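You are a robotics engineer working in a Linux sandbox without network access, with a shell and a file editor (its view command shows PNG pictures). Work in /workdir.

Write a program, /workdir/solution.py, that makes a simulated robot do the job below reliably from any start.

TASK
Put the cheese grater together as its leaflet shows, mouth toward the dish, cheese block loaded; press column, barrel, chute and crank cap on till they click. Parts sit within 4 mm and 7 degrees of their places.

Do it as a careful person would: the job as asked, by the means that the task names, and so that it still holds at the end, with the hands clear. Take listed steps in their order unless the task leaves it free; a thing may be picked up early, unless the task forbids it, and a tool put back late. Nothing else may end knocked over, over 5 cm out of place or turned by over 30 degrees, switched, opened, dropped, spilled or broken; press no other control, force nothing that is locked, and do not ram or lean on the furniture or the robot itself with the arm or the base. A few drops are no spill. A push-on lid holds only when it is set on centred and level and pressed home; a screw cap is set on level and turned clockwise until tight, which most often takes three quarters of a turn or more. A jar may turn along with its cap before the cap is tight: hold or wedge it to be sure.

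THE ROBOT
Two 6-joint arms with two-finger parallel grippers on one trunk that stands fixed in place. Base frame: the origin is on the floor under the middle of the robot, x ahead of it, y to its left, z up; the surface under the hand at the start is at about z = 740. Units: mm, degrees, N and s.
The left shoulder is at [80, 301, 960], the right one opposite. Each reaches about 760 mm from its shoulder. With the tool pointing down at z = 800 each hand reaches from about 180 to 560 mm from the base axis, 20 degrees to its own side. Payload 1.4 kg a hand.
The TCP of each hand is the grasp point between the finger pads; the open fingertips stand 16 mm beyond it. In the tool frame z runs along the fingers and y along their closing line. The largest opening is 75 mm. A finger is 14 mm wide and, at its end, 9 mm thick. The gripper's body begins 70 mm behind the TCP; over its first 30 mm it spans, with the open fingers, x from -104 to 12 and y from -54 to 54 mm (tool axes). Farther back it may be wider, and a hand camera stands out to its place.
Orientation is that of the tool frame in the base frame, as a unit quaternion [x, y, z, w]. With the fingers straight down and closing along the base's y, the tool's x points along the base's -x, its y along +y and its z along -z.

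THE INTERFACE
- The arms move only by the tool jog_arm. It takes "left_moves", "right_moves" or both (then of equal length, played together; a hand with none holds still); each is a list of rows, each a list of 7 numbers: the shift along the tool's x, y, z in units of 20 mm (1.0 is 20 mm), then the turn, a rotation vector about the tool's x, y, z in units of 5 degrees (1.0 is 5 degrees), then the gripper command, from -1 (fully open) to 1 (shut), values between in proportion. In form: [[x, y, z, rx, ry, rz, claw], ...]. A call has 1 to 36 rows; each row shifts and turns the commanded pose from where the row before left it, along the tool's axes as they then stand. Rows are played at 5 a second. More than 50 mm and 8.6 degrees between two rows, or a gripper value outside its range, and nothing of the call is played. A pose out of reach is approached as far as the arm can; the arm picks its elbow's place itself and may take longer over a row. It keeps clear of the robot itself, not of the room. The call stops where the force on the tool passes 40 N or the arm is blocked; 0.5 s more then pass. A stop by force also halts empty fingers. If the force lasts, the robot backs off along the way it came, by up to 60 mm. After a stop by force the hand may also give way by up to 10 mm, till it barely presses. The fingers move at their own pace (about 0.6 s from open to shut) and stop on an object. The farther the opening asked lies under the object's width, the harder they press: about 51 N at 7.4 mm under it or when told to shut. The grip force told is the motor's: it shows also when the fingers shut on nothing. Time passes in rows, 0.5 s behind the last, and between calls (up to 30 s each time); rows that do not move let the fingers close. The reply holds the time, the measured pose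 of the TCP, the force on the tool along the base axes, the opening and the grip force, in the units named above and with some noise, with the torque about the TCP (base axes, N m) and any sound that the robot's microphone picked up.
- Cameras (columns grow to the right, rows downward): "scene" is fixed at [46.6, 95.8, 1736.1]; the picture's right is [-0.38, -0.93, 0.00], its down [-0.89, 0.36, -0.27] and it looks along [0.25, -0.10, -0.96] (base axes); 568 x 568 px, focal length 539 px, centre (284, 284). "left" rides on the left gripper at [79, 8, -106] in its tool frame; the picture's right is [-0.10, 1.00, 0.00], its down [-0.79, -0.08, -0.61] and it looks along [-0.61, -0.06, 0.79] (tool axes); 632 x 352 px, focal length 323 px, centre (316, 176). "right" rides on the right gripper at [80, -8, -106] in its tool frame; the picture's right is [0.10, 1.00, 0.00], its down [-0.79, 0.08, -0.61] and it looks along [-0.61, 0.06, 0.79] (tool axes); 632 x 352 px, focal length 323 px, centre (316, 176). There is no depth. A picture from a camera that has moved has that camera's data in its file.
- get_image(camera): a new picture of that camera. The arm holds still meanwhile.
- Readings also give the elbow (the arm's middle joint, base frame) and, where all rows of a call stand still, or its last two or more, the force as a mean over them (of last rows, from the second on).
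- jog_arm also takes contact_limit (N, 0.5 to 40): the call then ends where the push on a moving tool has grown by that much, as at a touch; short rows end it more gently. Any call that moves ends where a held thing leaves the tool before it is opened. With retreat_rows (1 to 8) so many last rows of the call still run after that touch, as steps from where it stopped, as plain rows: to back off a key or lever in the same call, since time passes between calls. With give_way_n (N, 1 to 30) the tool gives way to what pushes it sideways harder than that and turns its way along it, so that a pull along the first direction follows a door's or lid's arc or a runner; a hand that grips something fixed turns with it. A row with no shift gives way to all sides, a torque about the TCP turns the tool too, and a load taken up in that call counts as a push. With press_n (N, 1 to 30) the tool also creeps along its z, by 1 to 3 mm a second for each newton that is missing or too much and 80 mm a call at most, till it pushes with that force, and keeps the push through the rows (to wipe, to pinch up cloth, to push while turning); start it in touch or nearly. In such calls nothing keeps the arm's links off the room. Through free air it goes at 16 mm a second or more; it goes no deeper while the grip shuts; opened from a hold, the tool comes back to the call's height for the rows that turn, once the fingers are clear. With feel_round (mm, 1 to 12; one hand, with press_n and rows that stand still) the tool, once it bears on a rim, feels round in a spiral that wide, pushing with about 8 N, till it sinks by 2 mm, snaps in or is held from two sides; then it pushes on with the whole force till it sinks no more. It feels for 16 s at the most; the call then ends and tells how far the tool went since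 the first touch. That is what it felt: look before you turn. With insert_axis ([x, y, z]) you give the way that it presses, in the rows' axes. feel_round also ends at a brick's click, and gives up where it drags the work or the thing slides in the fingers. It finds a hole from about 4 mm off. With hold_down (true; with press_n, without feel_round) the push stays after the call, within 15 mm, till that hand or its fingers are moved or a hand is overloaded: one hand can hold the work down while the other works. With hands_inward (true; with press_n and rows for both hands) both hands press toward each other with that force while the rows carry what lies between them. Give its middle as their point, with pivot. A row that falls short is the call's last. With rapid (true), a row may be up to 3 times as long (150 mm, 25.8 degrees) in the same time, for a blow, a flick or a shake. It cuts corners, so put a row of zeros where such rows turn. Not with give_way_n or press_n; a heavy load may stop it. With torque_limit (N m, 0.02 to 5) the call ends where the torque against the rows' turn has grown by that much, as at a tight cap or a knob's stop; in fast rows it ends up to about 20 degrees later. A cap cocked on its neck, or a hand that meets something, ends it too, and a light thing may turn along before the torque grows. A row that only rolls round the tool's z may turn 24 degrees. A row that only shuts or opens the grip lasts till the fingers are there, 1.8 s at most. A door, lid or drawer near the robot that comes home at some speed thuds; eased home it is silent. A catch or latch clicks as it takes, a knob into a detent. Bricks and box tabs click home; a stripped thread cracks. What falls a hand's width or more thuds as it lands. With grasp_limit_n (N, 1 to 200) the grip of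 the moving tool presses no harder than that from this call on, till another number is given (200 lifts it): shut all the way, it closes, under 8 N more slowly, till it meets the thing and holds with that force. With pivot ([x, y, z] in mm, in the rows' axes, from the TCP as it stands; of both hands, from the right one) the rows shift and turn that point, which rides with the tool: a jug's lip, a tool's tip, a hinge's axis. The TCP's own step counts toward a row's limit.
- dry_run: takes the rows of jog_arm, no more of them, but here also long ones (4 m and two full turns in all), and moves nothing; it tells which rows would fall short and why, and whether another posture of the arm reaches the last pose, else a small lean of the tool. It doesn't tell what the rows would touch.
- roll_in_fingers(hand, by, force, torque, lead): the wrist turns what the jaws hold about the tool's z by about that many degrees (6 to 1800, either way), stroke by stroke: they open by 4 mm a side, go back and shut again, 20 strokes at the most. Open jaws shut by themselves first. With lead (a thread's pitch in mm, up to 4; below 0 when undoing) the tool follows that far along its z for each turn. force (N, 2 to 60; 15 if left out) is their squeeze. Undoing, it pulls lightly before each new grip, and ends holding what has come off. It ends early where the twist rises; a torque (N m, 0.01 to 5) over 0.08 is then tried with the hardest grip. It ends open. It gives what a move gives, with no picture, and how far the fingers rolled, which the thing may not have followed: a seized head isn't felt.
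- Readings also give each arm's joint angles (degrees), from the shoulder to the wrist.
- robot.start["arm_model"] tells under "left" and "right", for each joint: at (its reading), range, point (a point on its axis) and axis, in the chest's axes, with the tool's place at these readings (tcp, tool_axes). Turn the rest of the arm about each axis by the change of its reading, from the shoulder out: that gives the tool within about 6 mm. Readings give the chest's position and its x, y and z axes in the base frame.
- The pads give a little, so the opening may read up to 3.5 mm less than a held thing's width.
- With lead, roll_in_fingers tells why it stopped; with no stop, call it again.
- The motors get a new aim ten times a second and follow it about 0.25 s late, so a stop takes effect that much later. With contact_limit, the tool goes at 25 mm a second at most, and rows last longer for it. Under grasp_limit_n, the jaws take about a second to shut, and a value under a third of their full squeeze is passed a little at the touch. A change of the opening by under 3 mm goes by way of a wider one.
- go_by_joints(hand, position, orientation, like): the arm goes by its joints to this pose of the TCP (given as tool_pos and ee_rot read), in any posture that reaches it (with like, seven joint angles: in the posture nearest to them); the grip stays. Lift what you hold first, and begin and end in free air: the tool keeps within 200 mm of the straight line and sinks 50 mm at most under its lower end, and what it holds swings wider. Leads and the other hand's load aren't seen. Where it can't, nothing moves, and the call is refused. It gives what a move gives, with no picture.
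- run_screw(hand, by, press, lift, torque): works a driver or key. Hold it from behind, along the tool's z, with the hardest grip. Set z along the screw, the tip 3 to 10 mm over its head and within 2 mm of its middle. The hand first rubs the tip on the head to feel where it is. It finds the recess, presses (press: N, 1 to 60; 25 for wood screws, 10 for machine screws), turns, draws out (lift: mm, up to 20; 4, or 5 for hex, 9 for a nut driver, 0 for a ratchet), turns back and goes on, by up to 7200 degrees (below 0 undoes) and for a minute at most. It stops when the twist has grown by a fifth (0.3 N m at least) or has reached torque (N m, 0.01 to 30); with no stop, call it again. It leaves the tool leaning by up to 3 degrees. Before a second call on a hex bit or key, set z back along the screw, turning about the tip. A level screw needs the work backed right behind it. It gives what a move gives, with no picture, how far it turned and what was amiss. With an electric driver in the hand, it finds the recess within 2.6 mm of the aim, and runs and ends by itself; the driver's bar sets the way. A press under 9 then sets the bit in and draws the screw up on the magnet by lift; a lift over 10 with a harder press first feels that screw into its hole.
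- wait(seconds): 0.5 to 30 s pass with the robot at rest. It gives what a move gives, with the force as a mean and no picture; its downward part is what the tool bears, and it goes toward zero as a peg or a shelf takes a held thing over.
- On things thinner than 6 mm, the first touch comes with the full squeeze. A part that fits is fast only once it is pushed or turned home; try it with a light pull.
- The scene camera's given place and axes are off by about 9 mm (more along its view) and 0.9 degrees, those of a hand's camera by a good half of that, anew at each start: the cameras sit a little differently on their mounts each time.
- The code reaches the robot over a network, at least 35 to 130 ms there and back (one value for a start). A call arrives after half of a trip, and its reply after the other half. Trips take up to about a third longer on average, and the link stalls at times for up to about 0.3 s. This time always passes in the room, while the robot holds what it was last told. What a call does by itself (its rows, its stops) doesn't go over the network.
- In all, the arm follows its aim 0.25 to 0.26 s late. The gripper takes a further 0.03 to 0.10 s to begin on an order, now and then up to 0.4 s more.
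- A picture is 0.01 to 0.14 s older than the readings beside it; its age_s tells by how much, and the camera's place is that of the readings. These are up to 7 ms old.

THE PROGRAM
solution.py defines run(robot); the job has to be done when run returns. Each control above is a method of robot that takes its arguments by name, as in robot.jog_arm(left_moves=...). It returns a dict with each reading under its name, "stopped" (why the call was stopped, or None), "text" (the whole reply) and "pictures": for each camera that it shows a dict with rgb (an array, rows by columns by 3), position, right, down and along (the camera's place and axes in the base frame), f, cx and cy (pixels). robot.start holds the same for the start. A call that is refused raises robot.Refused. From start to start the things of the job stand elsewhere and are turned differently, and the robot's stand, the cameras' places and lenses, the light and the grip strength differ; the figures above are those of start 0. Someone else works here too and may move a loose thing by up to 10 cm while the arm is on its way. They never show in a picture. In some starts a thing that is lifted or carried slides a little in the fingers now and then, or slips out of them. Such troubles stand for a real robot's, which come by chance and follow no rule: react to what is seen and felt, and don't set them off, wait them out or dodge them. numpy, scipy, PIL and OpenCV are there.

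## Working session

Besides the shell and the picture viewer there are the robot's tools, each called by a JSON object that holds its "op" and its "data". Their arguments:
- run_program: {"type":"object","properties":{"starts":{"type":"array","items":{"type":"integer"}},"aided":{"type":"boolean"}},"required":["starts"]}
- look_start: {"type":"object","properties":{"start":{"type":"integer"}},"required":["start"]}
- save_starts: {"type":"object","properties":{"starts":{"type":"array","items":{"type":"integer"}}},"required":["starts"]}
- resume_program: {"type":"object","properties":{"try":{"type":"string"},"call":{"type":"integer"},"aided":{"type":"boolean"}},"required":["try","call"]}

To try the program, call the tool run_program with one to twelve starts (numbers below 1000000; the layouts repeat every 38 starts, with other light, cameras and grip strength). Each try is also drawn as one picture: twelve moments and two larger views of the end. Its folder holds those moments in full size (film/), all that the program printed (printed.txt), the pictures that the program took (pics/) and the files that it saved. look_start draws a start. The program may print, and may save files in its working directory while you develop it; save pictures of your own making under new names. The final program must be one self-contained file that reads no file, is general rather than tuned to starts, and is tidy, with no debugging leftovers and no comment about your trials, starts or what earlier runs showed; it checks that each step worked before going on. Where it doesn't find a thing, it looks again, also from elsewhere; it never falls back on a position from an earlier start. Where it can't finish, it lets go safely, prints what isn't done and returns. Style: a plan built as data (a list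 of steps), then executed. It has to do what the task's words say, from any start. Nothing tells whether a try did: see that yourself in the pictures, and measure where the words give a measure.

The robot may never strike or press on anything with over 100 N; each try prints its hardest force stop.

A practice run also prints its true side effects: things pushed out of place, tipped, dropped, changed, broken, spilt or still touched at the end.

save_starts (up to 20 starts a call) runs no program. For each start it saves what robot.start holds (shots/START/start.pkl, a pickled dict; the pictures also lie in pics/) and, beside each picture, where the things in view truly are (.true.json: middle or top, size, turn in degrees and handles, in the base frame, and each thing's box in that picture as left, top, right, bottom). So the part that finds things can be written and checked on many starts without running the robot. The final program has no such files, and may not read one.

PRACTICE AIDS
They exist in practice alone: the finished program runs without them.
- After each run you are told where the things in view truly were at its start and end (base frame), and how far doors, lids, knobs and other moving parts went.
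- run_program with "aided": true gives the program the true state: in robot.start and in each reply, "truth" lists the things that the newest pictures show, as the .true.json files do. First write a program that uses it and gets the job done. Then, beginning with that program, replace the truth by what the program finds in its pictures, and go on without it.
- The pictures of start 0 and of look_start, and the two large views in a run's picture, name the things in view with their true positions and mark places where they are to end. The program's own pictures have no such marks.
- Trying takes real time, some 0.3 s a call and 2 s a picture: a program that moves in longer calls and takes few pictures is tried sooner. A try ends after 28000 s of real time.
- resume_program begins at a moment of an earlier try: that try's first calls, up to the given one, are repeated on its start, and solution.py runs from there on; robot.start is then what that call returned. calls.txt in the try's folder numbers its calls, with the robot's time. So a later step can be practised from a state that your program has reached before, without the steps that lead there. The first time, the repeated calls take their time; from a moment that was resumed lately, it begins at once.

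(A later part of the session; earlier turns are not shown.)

```bash
cd /workdir; cat src/m_fitting.py src/z_main.py
```

```text
# ---------------------------------------------------------------- putting the parts together

class Joining:
    """A held part on its way to its seat."""

    def __init__(self, seat, at, hand, base, clicks):
        self.seat, self.at, self.hand, self.part, self.base, self.clicks = seat, at, hand, hand.held, base, clicks
        self.aside, self.twist, self.backing = np.zeros(3), 0.0, None

    def track(self):
        there, tip = self.base.world() @ self.at, np.array(self.seat.tip, float)
        end = pose(self.aside) @ there @ pose(tip) @ spin(Z, self.twist) @ pose(-tip) @ inv(self.part.local)
        return Track(self.hand, end, self.seat.way * there[:3, 2], apply(self.part.local, tip), self.backing)


class Fitter(Handler):
    def __init__(self, robot):
        super().__init__(robot)
        self.seated, self.snapped, self.pops_before = set(), [], {}

    def costs_at(self, seat):
        """A seat's costs for the grasps of both hands; at the drum, the other hand must be able to hold against the push."""
        unaided = [seat.base == "drum" and self.backing_scores(self.other(hand), self.space()).max() < 0 for hand in self.hands]
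        return np.hstack([seat.costs(self.grasps[seat.part].poses) + 99 * alone for alone in unaided])

    def fetch(self, seat):
        """Gets the part into a hand, held so that it can go on its seat."""
        part, base = self.parts[seat.part], self.parts[seat.base]
        for _ in range(6):
            if not self.parts_found():
                self.find_parts()
            if seat.part == "drum":
                self.read_square()
            goals = base.world() @ seat.variants() @ shift(z=-seat.way * seat.left)
            away = -seat.way * goals[0, :3, 2] * (seat.depth - seat.left + 25)
            lift = away if part.bearer else LIFT
            wish = part, lift, goals, away, self.costs_at(seat)
            move = self.choose(*wish)
            if move.score < 22 and self.make_room(wish, move.score):
                continue
            if move.score < -30:
                raise Setback(f"no grasp takes the {part.name} to its place")
            self.pick(part, move, lift)
            if move.stop is None:
                return move
            self.set_down(move.hand, move.stop)
        raise Setback(f"the {part.name} could not be taken the right way")

    def hover(self, joining):
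        """Holds the part before its seat and looks at the two with both cameras."""
        hand, foot = joining.hand, self.parts["foot"]
        grater, planned = [part for part in self.scene.known() if part is foot or isinstance(part.bearer, Part)], foot.world()
        track, sightings = joining.track(), sum(part.sightings for part in grater)
        self.go(hand, track.at(joining.seat.depth + 25))
        self.inspect(hand)
        self.look_across(hand, apply(track.at(joining.seat.depth + 10), track.point))
        if max(apart(planned, foot.world())) > 10 or sum(part.sightings for part in grater) == sightings:
            foot.sightings = 0
            raise Setback("the grater is not where it was")
        if joining.seat.base == "drum":
            joining.backing = self.back_drum([self.other(hand)])
            joining.clicks = self.clicks
        else:
            self.park(self.other(hand))

    def check_joints(self, joining):
        if any(self.may_be_undone(part) for part in self.snapped if part is not joining.part):
            raise Setback("a joint of the grater has popped open")

    def engage(self, joining):
        """Lines the part up with its seat and takes it in as far as a light push does."""
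        hand, seat = joining.hand, joining.seat
        for reach in (2.6, 3.4, 4.2):
            self.check_joints(joining)
            self.creep(hand, joining.track().at(seat.depth + 9), 9)
            self.inspect(hand)
            track = joining.track()
            self.line_up(track, seat.depth + 2, 0.6, 3.6)
            LOG("press", self, joining, "lined")  # dev
            self.slide(track, seat.depth - 6, 4, 1.5)
            LOG("press", self, joining, "touched")  # dev
            if self.feel_round(track, seat.depth - 4.5, reach, 2.5 * (seat.period > 30)):
                joining.aside = -joining.track().aside()
                self.slide(track, seat.left, 4, 3 if seat.left else 2)
                LOG("press", self, joining, "engaged")  # dev
                return track
            LOG("press", self, joining, "missed")  # dev
            self.relax(hand)
        raise Setback(f"the {seat.part} did not go in")

    def lower(self, joining, track):
        """Lets the part come to rest."""
        if not joining.seat.left:
            self.slide(track, -3, 4, 1.5)
        return track

    def drive(self, joining, track):
        """Presses harder and harder till this part has clicked, and any that had come undone below it."""
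        for _ in range(4):
            if self.clicks - self.pops < len({*self.snapped, joining.part}) or track.left() > 2.5:
                self.slide(track, -4, joining.seat.push, 1.2)
        return track

    def twist_on(self, joining, track):
        """Tries the crank at other turns till it takes the square, and then turns it to hang down."""
        clear = max(track.short() + 2, 10.5)
        for twist in (7, -7, 14, -14, 22, -22, 32, -32, 42, None):
            if track.left() < 4:
                break
            if twist is None:
                raise Setback("the crank did not take the square")
            self.relax(joining.hand)
            self.check_joints(joining)
            joining.twist = twist
            track = joining.track()
            self.line_up(track, clear, 0.8, 3)
            self.slide(track, 0, 4, 1.5)
            LOG("press", self, joining, f"twist {twist}")  # dev
        self.slide(track, -1.5, 4, 1.5)
        self.relax(joining.hand)
        joining.base.roll(joining.twist)
        down = -joining.base.world()[2, :2]
        joining.twist = np.clip(np.degrees(np.arctan2(down[1], down[0])), -25, 25)
        upright = joining.track()
        if leeway(joining.hand.joints_at(np.array([upright.end, upright.end @ shift(z=-HOVER)]))).min() > 2:
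            self.creep(joining.hand, upright.at(track.short()), 3, track.point)
            joining.base.roll(joining.twist)
        joining.twist = 0
        return joining.track()

    def pinch(self, joining, track):
        """Presses the cap on with both hands at once, so that the grater bears none of it."""
        backing = track.backing = joining.backing or self.back_drum([self.other(joining.hand)])
        for push in np.arange(2, joining.seat.push, 1.5):
            if self.clicks > joining.clicks and track.left() < 3:
                break
            track.push = backing.push = push
            self.nudge({track.hand: track.turns(track.short() - 0.5), backing.hand: backing.turns(-BENDING * push)})
            LOG("slide", self, track)  # dev
            LOG("slide", self, backing)  # dev
        self.relax(track.hand, backing.hand)
        if self.clicks == joining.clicks:
            raise Setback("the cap did not click")
        return track

    def may_be_undone(self, part):
        """Whether a joint has popped since the part was last pressed, and pressing it could make that good."""
        uppermost = [snapped for snapped in self.snapped if snapped.name != "cap"][-1:]
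        short_of_clicks = self.clicks - self.pops < len(self.snapped)
        return short_of_clicks and self.pops > self.pops_before[part] and (part.name == "cap" or part in uppermost)

    def fitted(self, seat):
        part = self.parts[seat.part]
        if part not in self.seated or not isinstance(part.bearer, Part):
            return False
        return part in self.snapped and not self.may_be_undone(part) if seat.push else part.misses < 2 or self.held_fast(part)

    def held_fast(self, part):
        return self.parts["cap" if part.name in ("drum", "crank") else part.name] in self.snapped

    def fit(self, seat):
        """Puts a part on its seat; one that is there already is first pressed again, or looked at again."""
        part, base = self.parts[seat.part], self.parts[seat.base]
        if part.bearer is base and seat.push and (part in self.snapped or seat.offset(part.local)[0] < 6):
            return self.press_again(seat)
        if part.bearer is base:
            self.confirm(seat)
            if seat.part == "drum" and part.bearer is base and not self.fitted(seat):
                self.push_drum_home()
                return self.confirm(seat)
            if self.fitted(seat) or not self.parts_found():
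                return
        if seat.part == "crank":
            attempt(self.read_square)
        move = self.fetch(seat)
        joining = Joining(seat, seat.variants()[move.goal], move.hand, base, self.clicks)
        self.hover(joining)
        self.complete(joining, self.engage(joining))

    def press_again(self, seat):
        part = self.parts[seat.part]
        move = self.choose(part, 0 * Z, part.world()[None], 0 * Z, self.costs_at(seat)[0])
        if move.score == -np.inf:
            raise Setback(f"no grasp presses the {part.name} home")
        at = min(seat.variants(), key=lambda at: apart(at, part.local)[1])
        self.seize(part, move)
        joining = Joining(seat, at, move.hand, self.parts[seat.base], self.clicks)
        move.hand.haven = joining.track().at(seat.depth + 25)
        self.complete(joining, joining.track())

    def complete(self, joining, track):
        """Takes an engaged part home, leaves it there and looks how it sits."""
        seat, part = joining.seat, joining.part
        self.pops_before[part] = self.pops
        try:
            track = getattr(self, seat.finish)(joining, track)
        except Setback:
            if (self.clicks == joining.clicks if seat.part == "cap" else track.left() > 3.5) and part not in self.snapped:
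                raise
        LOG("press", self, joining, "finished")  # dev
        self.relax(joining.hand)
        LOG("press", self, joining, "relaxed")  # dev
        clicked = self.clicks - self.pops > len(self.snapped) or self.clicks > joining.clicks and track.short() < 3.5
        if seat.push and clicked and part not in self.snapped:
            self.snapped.append(part)
        self.leave(joining, track.short() * (seat.part != "cheese"))
        self.confirm(seat)
        LOG("seated", self, part, joining.at)  # dev

    def leave(self, joining, short):
        """Lets go of a part on its seat and takes the hands away; the drum is first pushed the rest of the way."""
        seat = joining.seat
        joining.part.put(joining.base, joining.at @ shift(z=-seat.way * short), spread(1, 1, 2, 1.5, 1.5, 3))
        self.release(joining.hand)
        self.withdraw(joining.hand)
        self.withdraw(self.other(joining.hand))
        if seat.part == "drum":
            self.look(joining.hand)
            self.push_drum_home()
        self.loosen()

    def confirm(self, seat):
        """Looks, if need be from several sides, how the part sits; if it is not seen there, looks whether it fell."""
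        part = self.parts[seat.part]
        hand = min(self.hands, key=lambda hand: apart(hand.world(), part.world())[0])
        seen = part.name in self.look(hand)
        for side in spokes(3):
            if seen and seat.holds(part.local):
                break
            self.belief.forget(part.slot, spread(1.5, 1.5, 2, 2, 2, 2) * (1 if seen or seat.push else 4), 1.0)
            self.park(self.other(hand))
            there = part.world()
            seen |= part.name in self.look_at(hand, apply(there, part.shape.middle), 210, side=0.6 * side + Z - seat.way * there[:3, 2])
        if not seen and (part not in self.snapped or self.may_be_undone(part)):
            felt = part.bearer, part.local
            part.lose(toppled=True)
            self.sweep(part.known, 10)
            if not part.known():
                part.put(*felt, spread(1, 1, 2, 1.5, 1.5, 3))
            elif part in self.snapped:
                self.snapped.remove(part)
        part.misses = 0
        self.seated.discard(part)
        if part.bearer and (seat.holds(part.local) or self.held_fast(part)):
            self.seated.add(part)

    def loosen(self):
        """Allows for what a push may have done to the parts that are together."""
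        for part in self.scene.known():
            if part.name == "foot":
                self.belief.forget(part.slot, spread(0.7, 0.7, 0, 0, 0, 0.4), 1.0)
            elif isinstance(part.bearer, Part):
                self.belief.forget(part.slot, spread(0.5, 0.5, 0.5, 0.5, 0.5, 0.5), 1.0)

    def flange(self):
        return pose(self.parts["drum"].world()[:3, 3], (self.parts["barrel"].world() @ spin(Y, 90))[:3, :3])

    def backing_scores(self, hand, space):
        return self.grasps["flange"].rate(hand, space, self.flange()[None], -20 * self.flange()[:3, 2])[0]

    def push_drum_home(self):
        self.withdraw(self.back_drum(self.hands).hand)

    def back_drum(self, hands):
        """Sets two fingertips against the drum's flange, pushes it home and keeps a light push on it."""
        drum, grasps, axis = self.parts["drum"], self.grasps["flange"], self.flange()[:3, 2]
        spaces = [self.space(hand=hand) for hand in hands]
        if self.other(hands[0]).held:
            spaces[0].balls = np.vstack([spaces[0].balls, carried(pose(-40 * axis), spaces[0].balls)])
        scores = np.array([self.backing_scores(hand, space) for hand, space in zip(hands, spaces)])
        LOG("backing", self, scores.max(1))  # dev
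        if scores.max() == -np.inf:
            raise Setback("no hand gets behind the drum")
        side, k = np.unravel_index(scores.argmax(), scores.shape)
        hand = hands[side]
        self.set_gap(hand, 47)
        self.go(hand, pose(-20 * axis) @ self.flange() @ grasps.poses[k])
        self.look(hand)
        track = Track(hand, self.flange() @ grasps.poses[k], axis, 16 * Z)
        self.line_up(track, 0, 0.9, 7)
        self.slide(track, drum.local[0, 3] + DRUM_HOME - 9, 3, 1.3)
        track.end = track.at(track.left())
        drum.local[0, 3] = -DRUM_HOME
        self.belief.forget(drum.slot, spread(0.5, 0.5, 2, 0.5, 0.5, 0), 1.0)
        return track
# ---------------------------------------------------------------- the job

@dataclass
class Seat:
    """Where a part goes on its base, and how."""
    part: str
    base: str
    at: np.ndarray
    period: float
    depth: float
    finish: str
    push: float = 0
    way: int = -1
    left: float = 0
    tip: tuple = (0, 0, 0)
    play: tuple = (0,)

    def variants(self):
        return self.at @ spin(Z, grid(np.arange(0, 360, self.period), self.play).sum(1))

    def offset(self, local):
        """How far a part's tip is from its place on the base, and how much the part leans."""
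        off = inv(self.at) @ local
        return norm(apply(off, np.array(self.tip)) - self.tip), lean_of(off)

    def holds(self, local):
        return np.all(np.less(self.offset(local), (3.8, 6)))

    def costs(self, grasps):
        """For each variant and grasp: for being turned, for a seat out of the camera's sight, and for pushing askew."""
        ahead = apply(inv(grasps), self.tip + 15 * self.way * Z) - (80, 0, -106)
        blind = np.clip(np.degrees(np.arctan2(ahead[:, 0], ahead[:, 2])) + 14, 0, 20) * (self.way < 0)
        askew = lean_of(self.way * grasps)
        return 0.6 * np.abs(grid(np.arange(0, 360, self.period), self.play)[:, 1:]) + 0.5 * blind + 0.002 * self.push * askew


BENDING, DRUM_HOME = 0.15, 41.4
SQUEEZE = {"cheese": 15, "dish": 20}
SEATS = [
    Seat("dish", "foot", shift(-35.5, 0, 13.1), 30, 7, "lower"),
    Seat("column", "foot", shift(45, 0, 17.6), 90, 19, "drive", 28),
    Seat("barrel", "foot", shift(41, 0, 71.6), 360, 15, "drive", 28),
    Seat("drum", "barrel", shift(-41.4, 0, 48) @ spin(Y, 90), 90, 60, "lower", 0, 1, 9, (0, 0, 68), (0, 5, -5, 12, -12, 25, -25)),
    Seat("crank", "drum", shift(25.2, 0, 76.3), 360, 20, "twist_on", tip=(-25.2, 0, 0)),
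    Seat("cap", "drum", shift(z=86), 30, 10, "pinch", 24),
    Seat("chute", "barrel", shift(4, 0, 79.2), 180, 7, "drive", 28),
    Seat("cheese", "chute", shift(z=-7.5), 180, 50.5, "lower", left=32),
    Seat("pusher", "chute", shift(z=28.5), 180, 14.5, "lower"),
]


@dataclass(eq=False)
class Step:
    """One step of the plan: what it is for, what does it, and what tells that it is done.

    It may fail `tries` times; after that the job goes on without it if it only `helps`."""
    aim: str
    do: callable
    done: callable
    details: tuple = ()
    tries: int = 6
    helps: bool = False


PLAN = [
    Step("find the parts", Fitter.find_parts, Fitter.parts_found, tries=4),
    Step("stand up the parts that have toppled", Fitter.stand_up, Fitter.all_upright, helps=True),
    Step("stand the foot where both hands can work", Fitter.move_foot, Fitter.foot_stands_well, helps=True),
    Step("move the parts over which the grater would grow", Fitter.give_grater_room, Fitter.grater_has_room, tries=3, helps=True),
    *[Step(f"put the {seat.part} in its place", Fitter.fit, Fitter.fitted, (seat,)) for seat in SEATS],
    Step("take the hands away", Fitter.stand_clear, Fitter.hands_clear),
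]


def attempt(action, *details):
    """Tells whether an action ran to its end, and prints why if it did not."""
    try:
        action(*details)
        return True
    except Exception as setback:
        print(f"setback: {setback}")
        LOG("SETBACK", None, traceback.format_exc(limit=-6))  # dev
        return False


def run(robot):
    execute(Fitter(robot))


def execute(fitter):
    """Always does the first step that is not done, so that what comes undone is done again."""
    tried = dict.fromkeys(PLAN, 0.0)

    def due(step):
        return not (step.helps and tried[step] >= step.tries or step.done(fitter, *step.details))

    while (step := next(filter(due, PLAN), None)) and tried[step] < step.tries:
        fitter.restlessness = min(4 * int(tried[step]), 10)
        CHECKPOINT(fitter, step.aim)  # dev
        if attempt(step.do, fitter, *step.details):
            tried[step] += 0.5 if due(step) else 0.15
        else:
            tried[step] += 1
            any(attempt(fitter.recover) for _ in range(4))
    if step:
        attempt(fitter.stand_clear)
        left = [later for later in PLAN if later.details and not later.done(fitter, *later.details)]
        print("not done:", "; ".join(later.aim for later in left or [step]))
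    else:
        print("the grater is put together")
```

```bash
cd /workdir; cat src/i_driver.py src/l_skills.py
```

```text
# ---------------------------------------------------------------- moving the arms

class Hand(Linkage):
    """One arm. Each joint trails its aim by `lag` degrees: by its friction, and by what it pushes.

    `haven` is a pose in free air to which the hand can go straight back."""

    FRICTION = np.array([0.08, 0.16, 0.15, 0.6, 0.55, 0.5])
    STIFFNESS = np.array([6, 6, 6, 0.45, 0.45, 0.45])

    def __init__(self, belief, name, start):
        super().__init__(belief, SIDES[name])
        self.name, self.claw, self.lag = name, -1.0, np.zeros(6)
        self.held, self.move, self.grip = None, None, 0.0
        self.read(start)
        self.haven = self.world()
        picture = start["pictures"][name]
        given = pose(picture["position"], Rotation.from_matrix(np.c_[picture["right"], picture["down"], picture["along"]]).as_matrix())
        self.camera = Body(belief)
        self.camera.put(self, inv(self.reading) @ given, spread(3, 3, 7, 0.3, 0.3, 0.3))

    def read(self, reply):
        self.reading = pose(reply[self.name + "_tool_pos"], Rotation.from_quat(reply[self.name + "_ee_rot"]).as_matrix())
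        self.angles = np.delete(reply[self.name + "_joint angles"], 2)
        self.gap = max(reply[self.name + "_finger_gap"], 0.0)
        self.force = np.array(reply[self.name + "_contact_force"])
        q = joints_for(self.side, self.reading)
        self.moved_to(q if np.isfinite(q).all() else self.angles)

    def notice_loss(self):
        """Gives up what it held if the fingers have shut on nothing; tells whether they have."""
        lost = self.held is not None and self.gap < 2
        if lost:
            self.held.lose(toppled=True)
            self.held = None
        return lost

    def load_balls(self):
        """The balls of the fingers and of what they hold."""
        load = [carried(self.held.local, self.held.shape.balls)] if self.held else []
        return np.vstack([finger_balls(self.gap), *load])

    def balls(self):
        return arm_balls(self.frames, self.load_balls())

    def idle_lag(self, turns=0.0):
        return np.clip(self.lag + turns, -self.FRICTION, self.FRICTION)

    def hang_free(self, travelled):
        """Takes it that the tool touches nothing. The aims scatter from move to move, so a short one tells only a share."""
        self.lag += min(0.3 + travelled / 22, 1) * (self.idle_lag() - self.lag)

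    def turns_for(self, target, point, force=np.zeros(3)):
        """How the aims must change for a point of the tool to reach its place in a true pose, and to push there.

        A wrist joint is not turned back for a trifle: the big joints make up for it."""
        here = apply(self.world(), point)
        levers = np.array([np.cross(T[:3, :3] @ axis, here - T[:3, 3]) for T, axis in zip(self.frames, joint_axes(self.side))]).T
        turns = self.joints_at(target) - self.joints_at(self.world())
        if not np.isfinite(turns).all():
            raise Setback(f"the {self.name} hand does not reach there")
        turns[3:] *= ((turns * self.lag > 0) | (np.abs(turns) > 0.5))[3:]
        miss = apply(target, point) - apply(self.frames_at(self.q + turns)[-1], point)
        turns[:3] += np.linalg.lstsq(np.radians(levers[:, :3]), miss, rcond=0.06)[0]
        turns += force @ levers / 1000 / self.STIFFNESS
        return np.where(np.abs(turns) > 0.02, turns + self.FRICTION * np.sign(turns), self.idle_lag()) - self.lag


@dataclass
class Track:
    """A hand's straight way to a true pose of its TCP. `point` of the tool is kept on it, and pushes with `push`.

    `backing` is the track of another hand that holds against the push."""
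    hand: Hand
    end: np.ndarray
    way: np.ndarray
    point: np.ndarray
    backing: "Track" = None
    push: float = 0.0
    idle: float = 2.5

    def at(self, short):
        return pose(-short * self.way) @ self.end

    def miss(self):
        return apply(self.end, self.point) - apply(self.hand.world(), self.point)

    def short(self):
        return self.miss() @ self.way

    def aside(self):
        return self.miss() - self.short() * self.way

    def yield_sideways(self):
        """Moves the track over to where the point is."""
        self.end = pose(-self.aside()) @ self.end

    def resistance(self):
        return max(-self.hand.force @ self.way - self.idle, 0)

    def left(self):
        """How far there truly is to go, allowing for the arm's bending and for what the backing has yielded."""
        return self.short() + BENDING * self.resistance() + (max(self.backing.left(), 0) if self.backing else 0)

    def turns(self, short):
        return self.hand.turns_for(self.at(short), self.point, self.push * self.way)


class Driver:
    """Plays paths on the robot and keeps the readings up to date."""

    ROW = np.array([20.0, 20, 20, 5, 5, 5])

    def __init__(self, robot, belief):
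        self.robot, self.clicks, self.pops = robot, 0, 0
        self.hands = [Hand(belief, name, robot.start) for name in SIDES]

    def other(self, hand):
        return self.hands[hand is self.hands[0]]

    def listen(self, reply):
        """Counts the joints that have snapped shut, and those that have popped open."""
        heard = " ".join(line for line in reply["text"].splitlines() if line.startswith("heard"))
        self.clicks, self.pops = self.clicks + heard.count("snap"), self.pops + heard.count("pop")

    def jog(self, paths, still=1, **options):
        """Takes the aims of each hand's joints through a list of changes, and then stands still for some rows."""
        rows, angles = {}, {hand: hand.angles for hand in paths}
        for hand, path in paths.items():
            poses = linkage(hand.side, hand.q + hand.lag + np.vstack([np.zeros(6), *path]))[-1]
            steps = [to_step(step) for step in inv(poses[:-1]) @ poses[1:]] + [np.zeros(6)] * still
            rows[hand.name + "_moves"] = [[*map(float, step / self.ROW), hand.claw] for step in steps]
        for first in range(0, len(steps), 36):
            try:
                reply = self.robot.jog_arm(**{name: moves[first:first + 36] for name, moves in rows.items()}, **options)
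            except self.robot.Refused as refusal:
                raise Setback(f"a move was refused: {refusal}") from refusal
            for hand in self.hands:
                hand.read(reply)
            self.listen(reply)
            LOG("jog", self, rows, options, reply)  # dev
            if reply["stopped"]:
                for hand in paths:
                    hand.lag = np.zeros(6)
                if any(len(path) or hand.held for hand, path in paths.items()):
                    raise Setback(f"a move was stopped: {reply['stopped']}")
        for hand, path in paths.items():
            hand.lag = hand.lag + (path[-1] if len(path) else 0) - (hand.angles - angles[hand])

    def nudge(self, turns):
        """Changes the aims of each hand's joints in a straight line."""
        count = max(int(np.abs(turn * (1.5, 1.5, 1.3, 0.8, 0.7, 0.5)).max() / 2.5) for turn in turns.values()) + 1
        self.jog({hand: np.outer(np.arange(1, count + 1) / count, turn) for hand, turn in turns.items()})

    def set_gap(self, hand, gap, **options):
        claw = float(np.clip(1 - 2 * gap / OPEN, -1, 1))
        if claw != hand.claw:
            hand.claw = claw
            self.jog({hand: []}, still=3, **options)

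    def follow(self, hand, route):
        """Goes through joint angles in free air, easing in and out."""
        line = np.vstack([joint_line(a, b, 0.3) for a, b in zip(route, route[1:])])
        readings = linkage(hand.side, line)[-1]
        distances, angles = apart(readings[:-1], readings[1:])
        along = np.r_[0, np.cumsum(np.maximum(distances / (26 if hand.held else 36), angles / 6.5))]
        rows, at = [line[0]], 0.0
        while at < along[-1]:
            at += min(1, 0.35 + 0.5 * at, 0.2 + 0.4 * (along[-1] - at))
            rows.append(line[min(np.searchsorted(along, at), len(along) - 1)])
        hand.lag = hand.idle_lag()
        try:
            self.jog({hand: np.array(rows[1:] or rows) - line[0]})
        finally:
            hand.haven = hand.world()
        for turns in np.diff(rows, axis=0):
            hand.lag = hand.idle_lag(turns)

    def step_to(self, hand, target, point=np.zeros(3)):
        """One short move through free air to a true pose of the TCP."""
        way = target[:3, 3] - hand.world()[:3, 3]
        self.nudge({hand: hand.turns_for(target, point)})
        LOG("step", self, hand, target, point)  # dev
        if norm(hand.force) > 13 and hand.force @ unit(way) < -8 and (target - hand.world())[:3, 3] @ unit(way) > 1.5:
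            self.relax(hand)
            raise Setback(f"the {hand.name} hand met something")
        hand.hang_free(norm(way))

    def creep(self, hand, target, pace, point=np.zeros(3)):
        """Goes straight to a true pose in short moves, each of which makes up for the last one's error."""
        start = hand.world()
        step = to_step(inv(start) @ target)
        count = int(max(norm(step[:3]) / pace, norm(step[3:]) / 6)) + 1
        for k in range(1, count + 1):
            self.step_to(hand, start @ from_step(step * k / count), point)

    def line_up(self, track, short, within, pace):
        """Comes to a place on a track, with the track's point this near to the line."""
        self.creep(track.hand, track.at(short), pace, track.point)
        track.idle += min(track.resistance(), 6)
        for tries in range(8):
            misses = norm(track.aside()), 0.5 * abs(track.short() - short), 0.5 * apart(track.hand.world(), track.end)[1]
            if max(misses) < within * (1 + 0.1 * tries):
                break
            self.step_to(track.hand, track.at(short), track.point)

    def slide(self, track, short, newtons, pace):
        """Goes on along a track till it is this short of the end, something clicks, or this force gets it no farther."""
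        clicks, stalls = self.clicks, 0
        for _ in range(80):
            before = track.short()
            if track.left() < short + 0.3 or self.clicks > clicks or stalls > 1 or track.resistance() > newtons + 2:
                break
            step = np.clip(track.left() - short, 0.8, pace)
            self.nudge({track.hand: track.turns(before - step)})
            LOG("slide", self, track)  # dev
            if before - track.short() > 0.45 * step:
                track.push, stalls = max(track.push - 1, 0), 0
            else:
                stalls += track.push >= newtons - 2
                track.push = min(1.15 * track.push + 1.5, newtons - 2)

    def feel_round(self, track, short, reach, twist):
        """Slides in a spiral over a rim, twisting to and fro, till the track goes on to this depth; tells whether it did."""
        hand, centre = track.hand, apply(track.end, track.point)
        end, rim, first, drag = track.end, track.short(), unit(np.cross(track.way, (0.6, 0.5, 0.6))), 1.0
        for k in range(int(np.pi * reach ** 2)):
            if track.left() < short:
                break
            radius, before = np.sqrt((k + 1) / np.pi), track.short()
            aside = radius * turning(360 * radius * track.way) @ first
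            track.end = pose(centre + aside) @ spin(track.way, twist * np.sin(1.1 * k)) @ pose(-centre) @ end
            wanted = track.aside()
            self.nudge({hand: hand.turns_for(track.at(min(before, rim) - 0.7), track.point, 1.5 * track.way + drag * unit(wanted))})
            drag = np.clip(drag + 1.5 * track.aside() @ wanted / (wanted @ wanted + 0.2) - 0.2, 0, 3.5)
            LOG("feel", self, track, aside, drag)  # dev
            if min(before, rim) - track.short() > 0.9:
                track.yield_sideways()
                self.slide(track, short - 1.5, 4, 1.5)
        track.yield_sideways()
        return track.left() < short

    def relax(self, *hands):
        """Takes the push off."""
        for share in (0.5, 0.7, 1, 1, 1):
            if all(np.all(np.abs(hand.lag) < hand.FRICTION + 0.08) for hand in hands):
                break
            self.nudge({hand: -share * hand.lag for hand in hands})

    def picture(self, hand):
        self.jog({hand: []})
        reply = self.robot.get_image(camera=hand.name)
        self.listen(reply)
        if "heard" in reply["text"]: LOG("heard in picture", self, reply["text"][-100:])  # dev
        picture = reply["pictures"][hand.name]
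        return View(picture["rgb"], picture["f"], (picture["cx"] - 0.5, picture["cy"] - 0.5))
# ---------------------------------------------------------------- handling the parts

class Handler(Planner):
    def read_square(self):
        """Looks at the drum's shaft from close by, and turns the drum's frame to the flats of its square."""
        drum, scores = self.parts["drum"], []
        there = drum.world()
        point, axis = apply(there, 82 * Z), there[:3, 2]
        across = unit(np.cross(axis, Z + 0.3 * X))
        sides = [axis + spoke for spoke in spokes(3)] if axis[2] > 0.7 else [axis + 1.3 * Z + k * across for k in (-0.8, 0.8, 0)]
        hands = [hand for hand in self.hands if not hand.held and self.viewpoint(hand, point, 170, 0, sides[0]) is not None]
        for hand in sorted(hands, key=lambda hand: norm(point - shoulder(hand.side))):
            self.park(self.other(hand))
            self.set_gap(hand, OPEN)
            for side in sides:
                if "drum" in self.look_at(hand, point, 170, side=side):
                    scores.append(self.scene.square_scores(self.view, hand.camera))
                    LOG("square", self, ROLLS[scores[-1].argmax()], scores[-1].max())  # dev
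            if np.sum(scores, 0).max() > 0.3:
                break
        if not scores or not drum.known():
            raise Setback("the drum's shaft was not seen")
        drum.roll(ROLLS[np.sum(scores, 0).argmax()])
        drum.roll(90 * np.argmin((drum.world() @ spin(Z, (0, 90, 180, 270)))[:, 2, 0]))
        LOG("rolled", self, drum)  # dev

    def seize(self, part, move):
        """Brings the fingers round a part, looking on the way, and shuts them."""
        hand, planned = move.hand, part.world()

        def track():
            end = part.world() @ move.grasp
            return Track(hand, end, end[:3, 2], np.zeros(3))

        self.park(self.other(hand))
        self.set_gap(hand, move.gap)
        self.go(hand, track().at(HOVER))
        for back, seek in ((24, [part.name] * (part.name != "drum" and part.bearer is None)), (0, [])):
            if part.name not in self.look(hand, seek) and back or max(apart(planned, part.world())) > 12:
                raise Setback(f"the {part.name} is not where it was")
            try:
                self.line_up(track(), back, 2.0 if back else 0.9, 16 if back else 8)
            except Setback:
                move.grasps.shun(move.grasp)
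                raise
        self.set_gap(hand, 0, grasp_limit_n=SQUEEZE.get(part.name, 200))
        if not -5 < hand.gap - move.width < 3:
            move.grasps.shun(move.grasp)
            self.set_gap(hand, move.gap)
            raise Setback(f"the {part.name} was not caught")
        hand.held, hand.grip, hand.move, move.origin = part, hand.gap, move, planned
        in_pads = to_step(inv(hand.world()) @ part.world() @ move.grasp) * (1, 0, 1, 0, 1, 0)
        play, into = 0.3 if move.grasps.flats[move.index] else 1.8, adjoint(move.grasp)
        part.put(hand, from_step(in_pads) @ inv(move.grasp), into @ spread(1, 0.5, 1, play, 1.5, play) @ into.T)

    def pick(self, part, move, away):
        self.seize(part, move)
        move.hand.haven = pose(away) @ move.hand.world()
        self.creep(move.hand, move.hand.haven, 23)
        self.inspect(move.hand)

    def sees_held(self, hand):
        """Looks at what the hand holds, and lower down if it is not where it was."""
        part, was, down = hand.held, hand.held.local, -hand.world()[2, :3]
        for drop, slide in ((0, 1.2), (0, 5), (12, 5), (24, 5), (36, 5), (48, 5)):
            if hand.notice_loss():
                raise Setback(f"the {part.name} slipped from the fingers")
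            part.local, into = pose(drop * down) @ was, adjoint(inv(was))
            self.belief.forget(part.slot, into @ spread(slide, 0.2, slide, 0.15 * slide, 2 * slide, 0.15 * slide) @ into.T, 1.0)
            if part.name in self.look(hand):
                return True
        part.local = was
        return False

    def inspect(self, hand):
        if not self.sees_held(hand):
            raise Setback(f"the {hand.held.name} is not seen in the fingers")
        if abs(hand.gap - hand.grip) > 2.5 or norm(apply(hand.held.local, hand.move.grasp[:3, 3])) > 10:
            raise Setback(f"the {hand.held.name} has slid in the fingers")

    def release(self, hand):
        self.set_gap(hand, hand.move.gap)
        hand.held, hand.haven = None, hand.world() @ shift(z=-HOVER)

    def withdraw(self, hand):
        if apart(hand.world(), hand.haven)[0] > 4:
            self.creep(hand, hand.haven, 19)

    def set_down(self, hand, there):
        part = hand.held

        def track():
            return Track(hand, there @ inv(part.local), -Z, apply(part.local, part.shape.middle))

        self.go(hand, track().at(45 if self.sees_held(hand) else 85))
        seen = self.sees_held(hand)
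        down = track()
        self.line_up(down, 3 if seen else 55, 1.5, 14)
        self.slide(down, -4, 2, 2)
        self.relax(hand)
        self.release(hand)
        part.lay(there, 3, 3)
        self.withdraw(hand)
        if part.name not in self.look(hand, [part.name] * (part.name != "drum")):
            part.sightings = 0

    def put_away(self, hand):
        """Sets what the hand holds down on a free spot."""
        part, move = hand.held, hand.move
        self.park(self.other(hand))
        for places in self.stops(part):
            scores = move.grasps.rate(hand, self.space([part]), places, LIFT)[:, move.index]
            if scores.max() > 0:
                return self.set_down(hand, places[scores.argmax()])
        self.set_down(hand, move.origin)

    def set_aside(self, part, stand, shunned=None):
        """Moves a loose part to a spot from which it can be taken with the grater on this stand; tells whether anything moved."""
        goals, reach = np.zeros((0, 4, 4)), np.zeros(0)
        for places in self.stops(part, shunned):
            places = places[places[:, 2, 2] > 0.99]
            goals, reach = np.vstack([goals, places]), np.r_[reach, self.reach_later(part, places, stand)]
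            if np.sum(reach > 34) > 2 * len(places):
                break
        return self.shift_part(part, goals, np.minimum(36 - reach, 99), -10)

    def shift_part(self, part, goals, costs, least):
        """Carries a loose part to the best of these poses on the table, or to a stop on the way, if that scores enough."""
        wish = part, LIFT, goals, LIFT, costs[:, None]
        if not len(goals):
            return False
        move = self.choose(*wish)
        if move.score < 8 and self.make_room(wish, move.score):
            return True
        if move.score > least:
            self.pick(part, move, LIFT)
            self.set_down(move.hand, goals[move.goal] if move.stop is None else move.stop)
        return move.score > least

    def make_room(self, wish, score):
        """Sets aside a loose part without which a carry would be much easier; tells whether there was one."""
        part, _, goals, *_ = wish
        others = [other for other in self.loose() if other is not part and other not in self.waiting]
        others = sorted(others, key=lambda other: min(apart(other.world(), there)[0] for there in (part.world(), goals[0])))[:4]
        if not others or self.choose(*wish, without=others).score <= score + 6:
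            return False
        for count in range(1, len(others) + 1):
            move = self.choose(*wish, without=others[:count])
            if move.score > score + 6:
                hands = carried(move.tools, np.vstack([PALM_BALLS, (0, 0, -20, 45), (-70, 0, -55, 40)])).reshape(-1, 4)
                self.waiting.append(part)
                try:
                    return self.set_aside(others[count - 1], self.parts["foot"].world(), hands)
                finally:
                    self.waiting.pop()
        return False

    def toppled(self):
        return [part for part in self.loose() if part.name != "drum" and lean_of(part.world()) > 60]

    def all_upright(self):
        return not self.toppled()

    def stand_up(self):
        """Turns a toppled part as far toward upright as a hand can, and lets it settle on a free spot."""
        part = self.toppled()[0]
        spots = np.array([*islice(self.spots(part, part.shape.radius + 10), 3)]).reshape(-1, 1, 4, 4)
        for leans in np.array([(0, 13, 26), (39, 50, 62), (88, 102, 117)])[:3 if lean_of(part.world()) > 120 else 2]:
            turns = YAWS[:, None, None] @ pose(rotation=turning(spokes(4)[:, None] * leans[:, None]))
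            goals = (spots @ part.shape.resting(turns.reshape(-1, 4, 4))).reshape(-1, 4, 4)
            if self.shift_part(part, goals, 0.2 * (lean_of(goals) - leans[0]), 10 - self.restlessness):
                return
        raise Setback(f"the {part.name} cannot be stood up")

    def grater_has_room(self):
        return self.parts["dish"].bearer is not None or not self.hemmed_in()

    def give_grater_room(self):
        if not any(self.set_aside(part, self.parts["foot"].world()) for part in self.hemmed_in()):
            raise Setback("a part is in the grater's way and cannot be moved")

    def foot_stands_well(self):
        foot = self.parts["foot"]
        return self.parts["column"].bearer is foot or self.ease(foot.world()) > 24

    def move_foot(self):
        """Drags the foot by its peg as far as the grip holds, or first clears a part out of its way."""
        foot = self.parts["foot"]
        move, way, blockers = self.choose_stand()
        LOG("stand", self, way[0], way[-1], blockers)  # dev
        swept = carried(way, grid(np.linspace(-70, 70, 7), (-35, 0, 35), [8], [15])).reshape(-1, 4)
        if blockers:
            if not self.set_aside(blockers[0], way[-1], swept):
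                raise Setback(f"the {blockers[0].name} is in the foot's way and cannot be moved")
            return
        hand = move.hand
        self.seize(foot, move)
        start, count = foot.world(), int(np.add(*apart(way[0], way[-1])) / 8) + 1
        for there in dragging(start, standing(*way[-1, :2, 3], yaw_of(way[-1])), [*np.arange(1, count) / count, 1, 1]):
            self.nudge({hand: hand.turns_for(shift(z=1) @ there @ inv(foot.local), 0 * Z) + hand.lag - hand.idle_lag()})
            if abs(hand.gap - hand.grip) > 2:
                break
        self.let_go_of_foot(hand)
        self.withdraw(hand)
        self.look(hand, ["foot"])

    def let_go_of_foot(self, hand):
        foot = hand.held
        self.relax(hand)
        foot.lay(standing(*foot.world()[:2, 3], yaw_of(foot.world())), 4, 4)
        foot.sightings = 0
        self.release(hand)

    def recover(self):
        """Gets both hands empty and into free air."""
        self.relax(*self.hands)
        for hand in self.hands:
            if hand.held is self.parts["foot"]:
                self.let_go_of_foot(hand)
            hand.notice_loss()
            self.withdraw(hand)
        for hand in self.hands:
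            if hand.held:
                self.put_away(hand)

    def hands_clear(self):
        return all(not hand.held and np.abs(hand.q - REST).max() <= 5 for hand in self.hands)

    def stand_clear(self):
        for hand in self.hands:
            self.park(hand)
```

```bash
cd /workdir; cat src/j_cell.py src/k_planner.py
```

```text
# ---------------------------------------------------------------- looking and travelling

SURVEY = (("right", 350, -200), ("right", 520, -130), ("right", 560, 50), ("right", 330, 40),
          ("left", 330, 330), ("left", 520, 330), ("left", 600, 200), ("left", 430, 150), ("left", 290, 170))
FRINGE = (("left", 260, 370), ("left", 250, 110), ("right", 250, -30), ("right", 260, -200))
REST = np.array([0.0, -25, 102, 78, 90, 0])


class Cell(Driver):
    """The robot, with what it knows of its surroundings."""

    def __init__(self, robot):
        self.scene, self.room, self.rng = Scene(), Room(), np.random.default_rng(0)
        self.parts, self.belief, self.span = self.scene.parts, self.scene.belief, None
        super().__init__(robot, self.belief)

    def space(self, without=(), hand=None):
        """What is to be kept clear of: the room, the parts that are not in a hand, and the arm beside this one."""
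        placed = [(part.shape, part.world()) for part in self.scene.known() if part not in without and part.bearer not in self.hands]
        if self.span is None:
            placed.append((CLUTTER, HERE))
        return Space(self.room, placed, self.other(hand).balls() if hand else None)

    def route(self, hand, goal):
        space, extra = self.space(hand=hand), hand.load_balls()
        return find_route(lambda q: space.clearance(arm_balls(hand.frames_at(q), extra)), hand.q, goal, self.rng)

    def travel(self, hand, goal):
        """Goes through free air to these joint angles."""
        if leeway(goal) < -8:
            raise Setback(f"the {hand.name} hand does not reach there")
        if (route := self.route(hand, goal)) is None:
            raise Setback(f"no way was found for the {hand.name} arm")
        self.follow(hand, route)

    def go(self, hand, target):
        self.travel(hand, joints_for(hand.side, hand.reading_at(target)))

    def park(self, hand):
        if np.abs(hand.q - REST).max() > 5:
            self.travel(hand, REST)

    def look(self, hand, seek=()):
        view = self.picture(hand)
        view.block_fingers(inv(hand.camera.local), hand.gap)
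        view.screens = [(Screen(carried(inv(hand.camera.world()), self.other(hand).balls())), HERE)]
        matches = self.scene.study(view, hand.camera, seek)
        self.room.study(view, hand.camera.world(), [(part.shape, inv(hand.camera.world()) @ part.world()) for part in self.scene.known()])
        self.view = view
        if "hopper" in matches:
            self.room.mill = self.parts["hopper"].world()[1, 3] - 85
        LOG("look", self, hand, view, matches)  # dev
        return matches

    def find_fingers(self, hand):
        """Finds how the camera sits on the hand."""
        for gap in (0, 30, OPEN):
            self.set_gap(hand, gap)
            match = best_match(self.picture(hand), finger_shape(hand.gap), *self.belief.doubt(hand.camera, hand), [])
            LOG("fingers", self, hand, match)  # dev
            if match and match.support > 0.45:
                self.belief.learn(hand.camera, hand, match.seen_at, *match.evidence())

    def viewpoint(self, hand, point, distance, whim, side):
        """The joint angles from which the camera best sees a point from this side, in the upper half of its picture."""
        heading = np.degrees(np.arctan2(*(point - shoulder(hand.side))[1::-1]))
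        yaw, tilt, lean = grid(np.arange(-90, 91, 15), np.arange(-20, 61, 10), (-25, 0, 25)).T
        eye = apply(hand.camera.local, distance * unit((0, -0.22, 1)))
        tools = pose(point) @ spin(Z, heading) @ spin(X, lean) @ spin(Y, -tilt) @ spin(Z, yaw) @ DOWN @ pose(-eye)
        joints = hand.joints_at(tools)
        space, askew = self.space(hand=hand), np.abs(tilt + 5) + np.abs(lean)
        if side is not None:
            lines = unit((tools @ hand.camera.local)[:, :3, 3] - point)
            sight = np.r_[point, 0] + np.c_[lines, 0 * yaw][:, None] * np.linspace(60, distance, 8)[:, None]
            askew = 0.2 * askew + 90 * norm(lines - unit(side), axis=1) - 3 * np.minimum(space.clearance(sight), 10)
        costs = askew + 0.3 * np.abs(yaw) + whim * self.rng.normal(size=len(yaw))
        usable = np.flatnonzero(leeway(joints) > 6)
        if len(usable):
            balls = arm_balls(hand.frames_at(joints[usable]), hand.load_balls())
            usable = usable[space.clearance(balls) > 15]
        return joints[usable[costs[usable].argmin()]] if len(usable) else None

    def look_at(self, hand, point, distance, whim=0, seek=(), side=None):
        for farther in (0, 40, 80):
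            joints = self.viewpoint(hand, np.array(point, float), distance + farther, whim, side)
            if joints is not None and (route := self.route(hand, joints)):
                self.follow(hand, route)
                return self.look(hand, seek)
        return {}

    def look_across(self, hand, point):
        """Looks at a point near one hand with the other hand's camera, across the first one's line of sight."""
        other = self.other(hand)
        across = unit(np.cross(point - hand.camera.world()[:3, 3], Z))
        across *= np.sign(across @ (shoulder(other.side) - shoulder(hand.side) - 200 * X))
        self.set_gap(other, OPEN)
        return self.look_at(other, point, 220, side=across + 0.5 * Z)

    def sweep(self, done, whim, seek=()):
        """Looks over the table, hand by hand, till `done` says that it is enough."""
        for name, x, y in SURVEY + FRINGE * (whim > 0):
            if done():
                return
            hand = self.hands[name == "right"]
            self.park(self.other(hand))
            self.look_at(hand, np.r_[(x, y) + whim * self.rng.normal(size=2), TABLE], 370 - whim, whim, seek)

    def find_borders(self):
        """Looks again for the mill, the leaflet and the wall, if they have not been seen."""
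        borders = ((1, 430, -240, lambda: self.parts["hopper"].sightings > 1), (1, 660, 20, lambda: self.room.seen(PALE)),
                   (0, 660, 180, lambda: self.room.seen(PALE)), (0, 450, 420, lambda: self.room.seen(BLUE)))
        for index, x, y, seen in borders * 3:
            if not seen():
                self.park(self.hands[1 - index])
                self.look_at(self.hands[index], np.r_[(x, y) + 20 * self.rng.normal(size=2), TABLE], 380, 15)

    def loose(self):
        return [part for part in self.scene.known() if part.bearer is None and part.name not in ("foot", "hopper")]

    def missing(self):
        return [part for part in self.parts.values()
                if part.name != "hopper" and (part.local is None or part.bearer is None and part.sightings < 2)]

    def parts_found(self):
        return self.span is not None and not self.missing()

    def find_parts(self):
        """Looks till every part has been seen twice: first where it last was, then all over the table."""
        if self.span is None:
            for hand in self.hands:
                self.find_fingers(hand)
            self.sweep(lambda: False, 0)
            self.find_borders()
        for whim in (0, 20, 40):
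            for part in self.missing() * 3:
                place = part.world()[:2, 3] if part.known() else part.last_place
                if part in self.missing() and place is not None:
                    hand = self.hands[int(place[1] < 60)]
                    self.park(self.other(hand))
                    self.look_at(hand, np.r_[place, TABLE], 320, 25)
            self.sweep(lambda: not self.missing(), whim + 10)
            for part in self.missing():
                if part.local is None and (whim or part.last_place is not None):
                    part.lose(toppled=True)
        if self.missing():
            raise Setback("not found: " + ", ".join(part.name for part in self.missing()))
        if self.span is None:
            places = [part.world()[:2, 3] for part in self.loose()]
            self.span = np.min(places, 0), np.max(places, 0)


CLUTTER = Shape()
CLUTTER.prism([(300, 500, 0), (300, 500, 105)], standing(500, 0, 0))
CLUTTER.done()
# ---------------------------------------------------------------- choosing hands, grasps and stops

LIFT = 45 * Z
YAWS = spin(Z, np.arange(0, 360, 20))


@dataclass
class Move:
    """One carry: which hand takes the part by which of its grasps, and to which goal or first to which stop on the table.

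    `tools` are the poses in which a hand will take or leave the part on its whole way."""
    hand: Hand
    grasps: Grasps
    index: int
    score: float
    goal: int = None
    stop: np.ndarray = None
    origin: np.ndarray = None
    tools: np.ndarray = None

    def __post_init__(self):
        self.grasp, self.width, self.gap = (values[self.index] for values in (self.grasps.poses, self.grasps.widths, self.grasps.gaps))


def dragging(start, ends, shares):
    """The poses at these shares of a straight drag over the table, to each of these ends."""
    ends, shares = inv(start) @ ends, np.array(shares)
    return start @ pose(ends[..., None, :3, 3] * shares[:, None]) @ spin(Z, yaw_of(ends)[..., None] * shares)


def assembled(stand):
    """The poses of the parts of the finished grater, in their order."""
    built = {"foot": stand}
    for seat in SEATS:
        built[seat.part] = built[seat.base] @ seat.at
    return built


class Planner(Cell):
    STOP_COST = 7.0

    def __init__(self, robot):
        super().__init__(robot)
        self.grasps = {name: Grasps(name, self.parts.get(name, self.parts["drum"]).shape) for name in GRIPS}
        self.restlessness, self.waiting = 0.0, []

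    def spots(self, part, radius, shunned=None):
        """Spots on the table that are well apart from each other, and by this radius from the other things and some balls."""
        (near, right), (far, left) = self.span
        spots = grid(np.arange(near + max(radius - 25, 0), far + 1, 12), np.arange(right, left + 1, 12), [TABLE + 8])
        space = self.space([part])
        space.balls = shunned
        balls = np.c_[spots, np.full(len(spots), radius)][:, None] + np.outer((0, 2 * part.shape.middle[2] - 20), (0, 0, 1, 0))
        room = space.clearance(balls, 30, table=False)
        room -= 0.01 * norm(spots[:, :2] - (400, 60), axis=1)
        while room.max() > 6:
            spot = spots[room.argmax()]
            room[norm(spots - spot, axis=1) < 42] = 0
            yield standing(*spot[:2], 0)

    def stops(self, part, shunned=None):
        """For each free spot, the poses in which the part may be left there: upright, as it last lay, or a drum on its side."""
        rests, radius = [YAWS[:5] if part.period == 1 else YAWS], norm(part.shape.corners[:, :2], axis=1).max()
        if part.name == "drum" or part.lay_at[2, 2] < 0.99:
            lying = spin(Y, 92.2) @ spin(Z, (0, 90, 180, 270)) if part.name == "drum" else part.lay_at
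            rests += [*part.shape.resting(YAWS[:, None] @ lying)]
            radius = max(radius, 0.82 * part.shape.radius)
        return (spot @ np.vstack(rests) for spot in self.spots(part, radius, shunned))

    def choose(self, part, lift, goals, away, costs, without=()):
        """The first carry on the best way of the part to one of these poses, if need be by way of the table."""
        grasps, space = self.grasps[part.name], self.space([part, *without])

        def rate(places, away):
            return np.hstack([grasps.rate(hand, space, places, away) for hand in self.hands])

        def weaker(a, b):
            return 0.8 * np.minimum(a, b) + 0.1 * (a + b)

        taking, ending = rate(part.world()[None], lift)[0], rate(goals, away) - costs
        enough = weaker(taking.max(), ending.max()) - self.STOP_COST - 2
        scores = weaker(taking, ending.max(0))
        stops, stopping = [HERE], np.full((1, len(scores)), -np.inf)
        onward, worth = stopping, ending.max(0)
        for tried, places in enumerate(self.stops(part)):
            if scores.max() >= enough - 0.7 * tried:
                break
            stops, stopping, worth = [*stops, *places], np.vstack([stopping, rate(places, LIFT)]), ending.max(0)
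            for _ in range(3):
                onward = weaker(stopping, weaker(stopping, worth).max(1, keepdims=True)) - self.STOP_COST
                worth = np.maximum(worth, onward.max(0))
            scores = weaker(taking, worth)
        first = (scores + self.restlessness * self.rng.random(len(scores))).argmax()
        LOG("choose", self, part, taking, ending, stops, scores)  # dev
        side, index = divmod(first, len(grasps.poses))
        move, way = Move(self.hands[side], grasps, index, scores[first]), [(part.world(), first)]
        while len(way) < 7 and ending[:, grasp := way[-1][1]].max() < onward[:, grasp].max():
            stop = onward[:, grasp].argmax()
            way += [(stops[stop], grasp), (stops[stop], weaker(stopping[stop], worth).argmax())]
        move.goal, move.stop = ending[:, way[-1][1]].argmax(), way[1][0] if way[1:] else None
        move.tools = np.array([place @ grasps.poses[grasp % len(grasps.poses)] for place, grasp in (*way, (goals[move.goal], way[-1][1]))])
        return move

    def grater(self, stand, before):
        """The room with the grater on this stand, as far as it is built when the turn of some part comes."""
        built = assembled(stand)
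        placed = [(self.parts[name].shape, built[name]) for name in list(built)[:list(built).index(before)]]
        return Space(self.room, placed + [(part.shape, part.world()) for part in self.scene.known() if part.name == "hopper"])

    def reach_later(self, part, places, stand):
        """How well a part could be picked up from these places when its turn comes."""
        space = self.grater(stand, part.name)
        return np.max([self.grasps[part.name].rate(hand, space, places, LIFT) for hand in self.hands], (0, 2))

    def hemmed_in(self):
        """The loose parts over which the grater would grow."""
        stand = self.parts["foot"].world()
        return [part for part in self.loose() if part.name != "dish"
                and self.reach_later(part, part.world()[None], stand)[0] < min(self.reach_later(part, part.world()[None], shift(y=999))[0] - 4, 24)]

    def ease(self, stand):
        """How well one hand could work at the crank and the other at the mouth, with the foot standing so."""
        built, space = assembled(stand), self.grater(stand, "drum")
        built["flange"], built["drum"], axis = built["drum"], built["drum"] @ shift(z=-9), built["drum"][:3, 2]

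        def rate(name, hand, away):
            grasps = self.grasps[name]
            return grasps.rate(hand, space, built[name][None], away * axis)[0, grasps.standing | (away < 0)].max()

        best = -np.inf
        for hand in self.hands:
            if (crank := rate("crank", hand, 45)) > 0:
                other = self.other(hand)
                best = max(best, min(crank, rate("cap", hand, 35), rate("flange", other, -20), rate("drum", other, -80)))
        return best

    def choose_stand(self):
        """The shortest drag of the foot to where the work is easy, and the loose parts that are in its way."""
        foot, grasps, loose = self.parts["foot"], self.grasps["foot"], self.loose()
        start = foot.world()
        yaws = [yaw_of(start), *grid((90, -90), (0, 12, -12, 24, -24)).sum(1)]
        x, y, yaw = grid(np.arange(260, 540, 20), np.arange(-60, 200, 20), yaws).T
        ways = dragging(start, standing(x, y, yaw), np.linspace(0, 1, 9))
        corners = apply(ways, foot.shape.corners[foot.shape.corners[:, 2] < 1])
        front = min(self.span[0][0] - 15, corners[0, 0, :, 0].min())
        clear = (self.room.distance(corners) > 25) & (corners[..., 0] > front) & (corners[..., 1] > self.room.mill + 185)
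        into = inv(ways)
        hit = np.array([foot.shape.distance(apply(into, np.r_[apply(part.world(), part.shape.middle)[:2], TABLE + 5])).min(1)
                        < norm(part.shape.corners[:, :2], axis=1).max() + 10 for part in loose]).T
        costs = np.add(*apart(start, ways[:, -1])) + 70 * hit.sum(1)
        for k in sorted(np.flatnonzero(clear[:, -1].all(1)), key=costs.__getitem__):
            if self.ease(ways[k, -1]) > 32:
                blockers = list(compress(loose, hit[k]))
                space = self.space([foot, *blockers, self.parts["dish"]] if self.parts["dish"].bearer else [foot, *blockers])
                scores = np.array([grasps.rate(hand, space, ways[k], 0 * Z).min(0) for hand in self.hands])
                if scores.max() > 15:
                    side, index = np.unravel_index(scores.argmax(), scores.shape)
                    return Move(self.hands[side], grasps, index, scores.max()), ways[k], blockers
        raise Setback("no better place was found for the foot")
```

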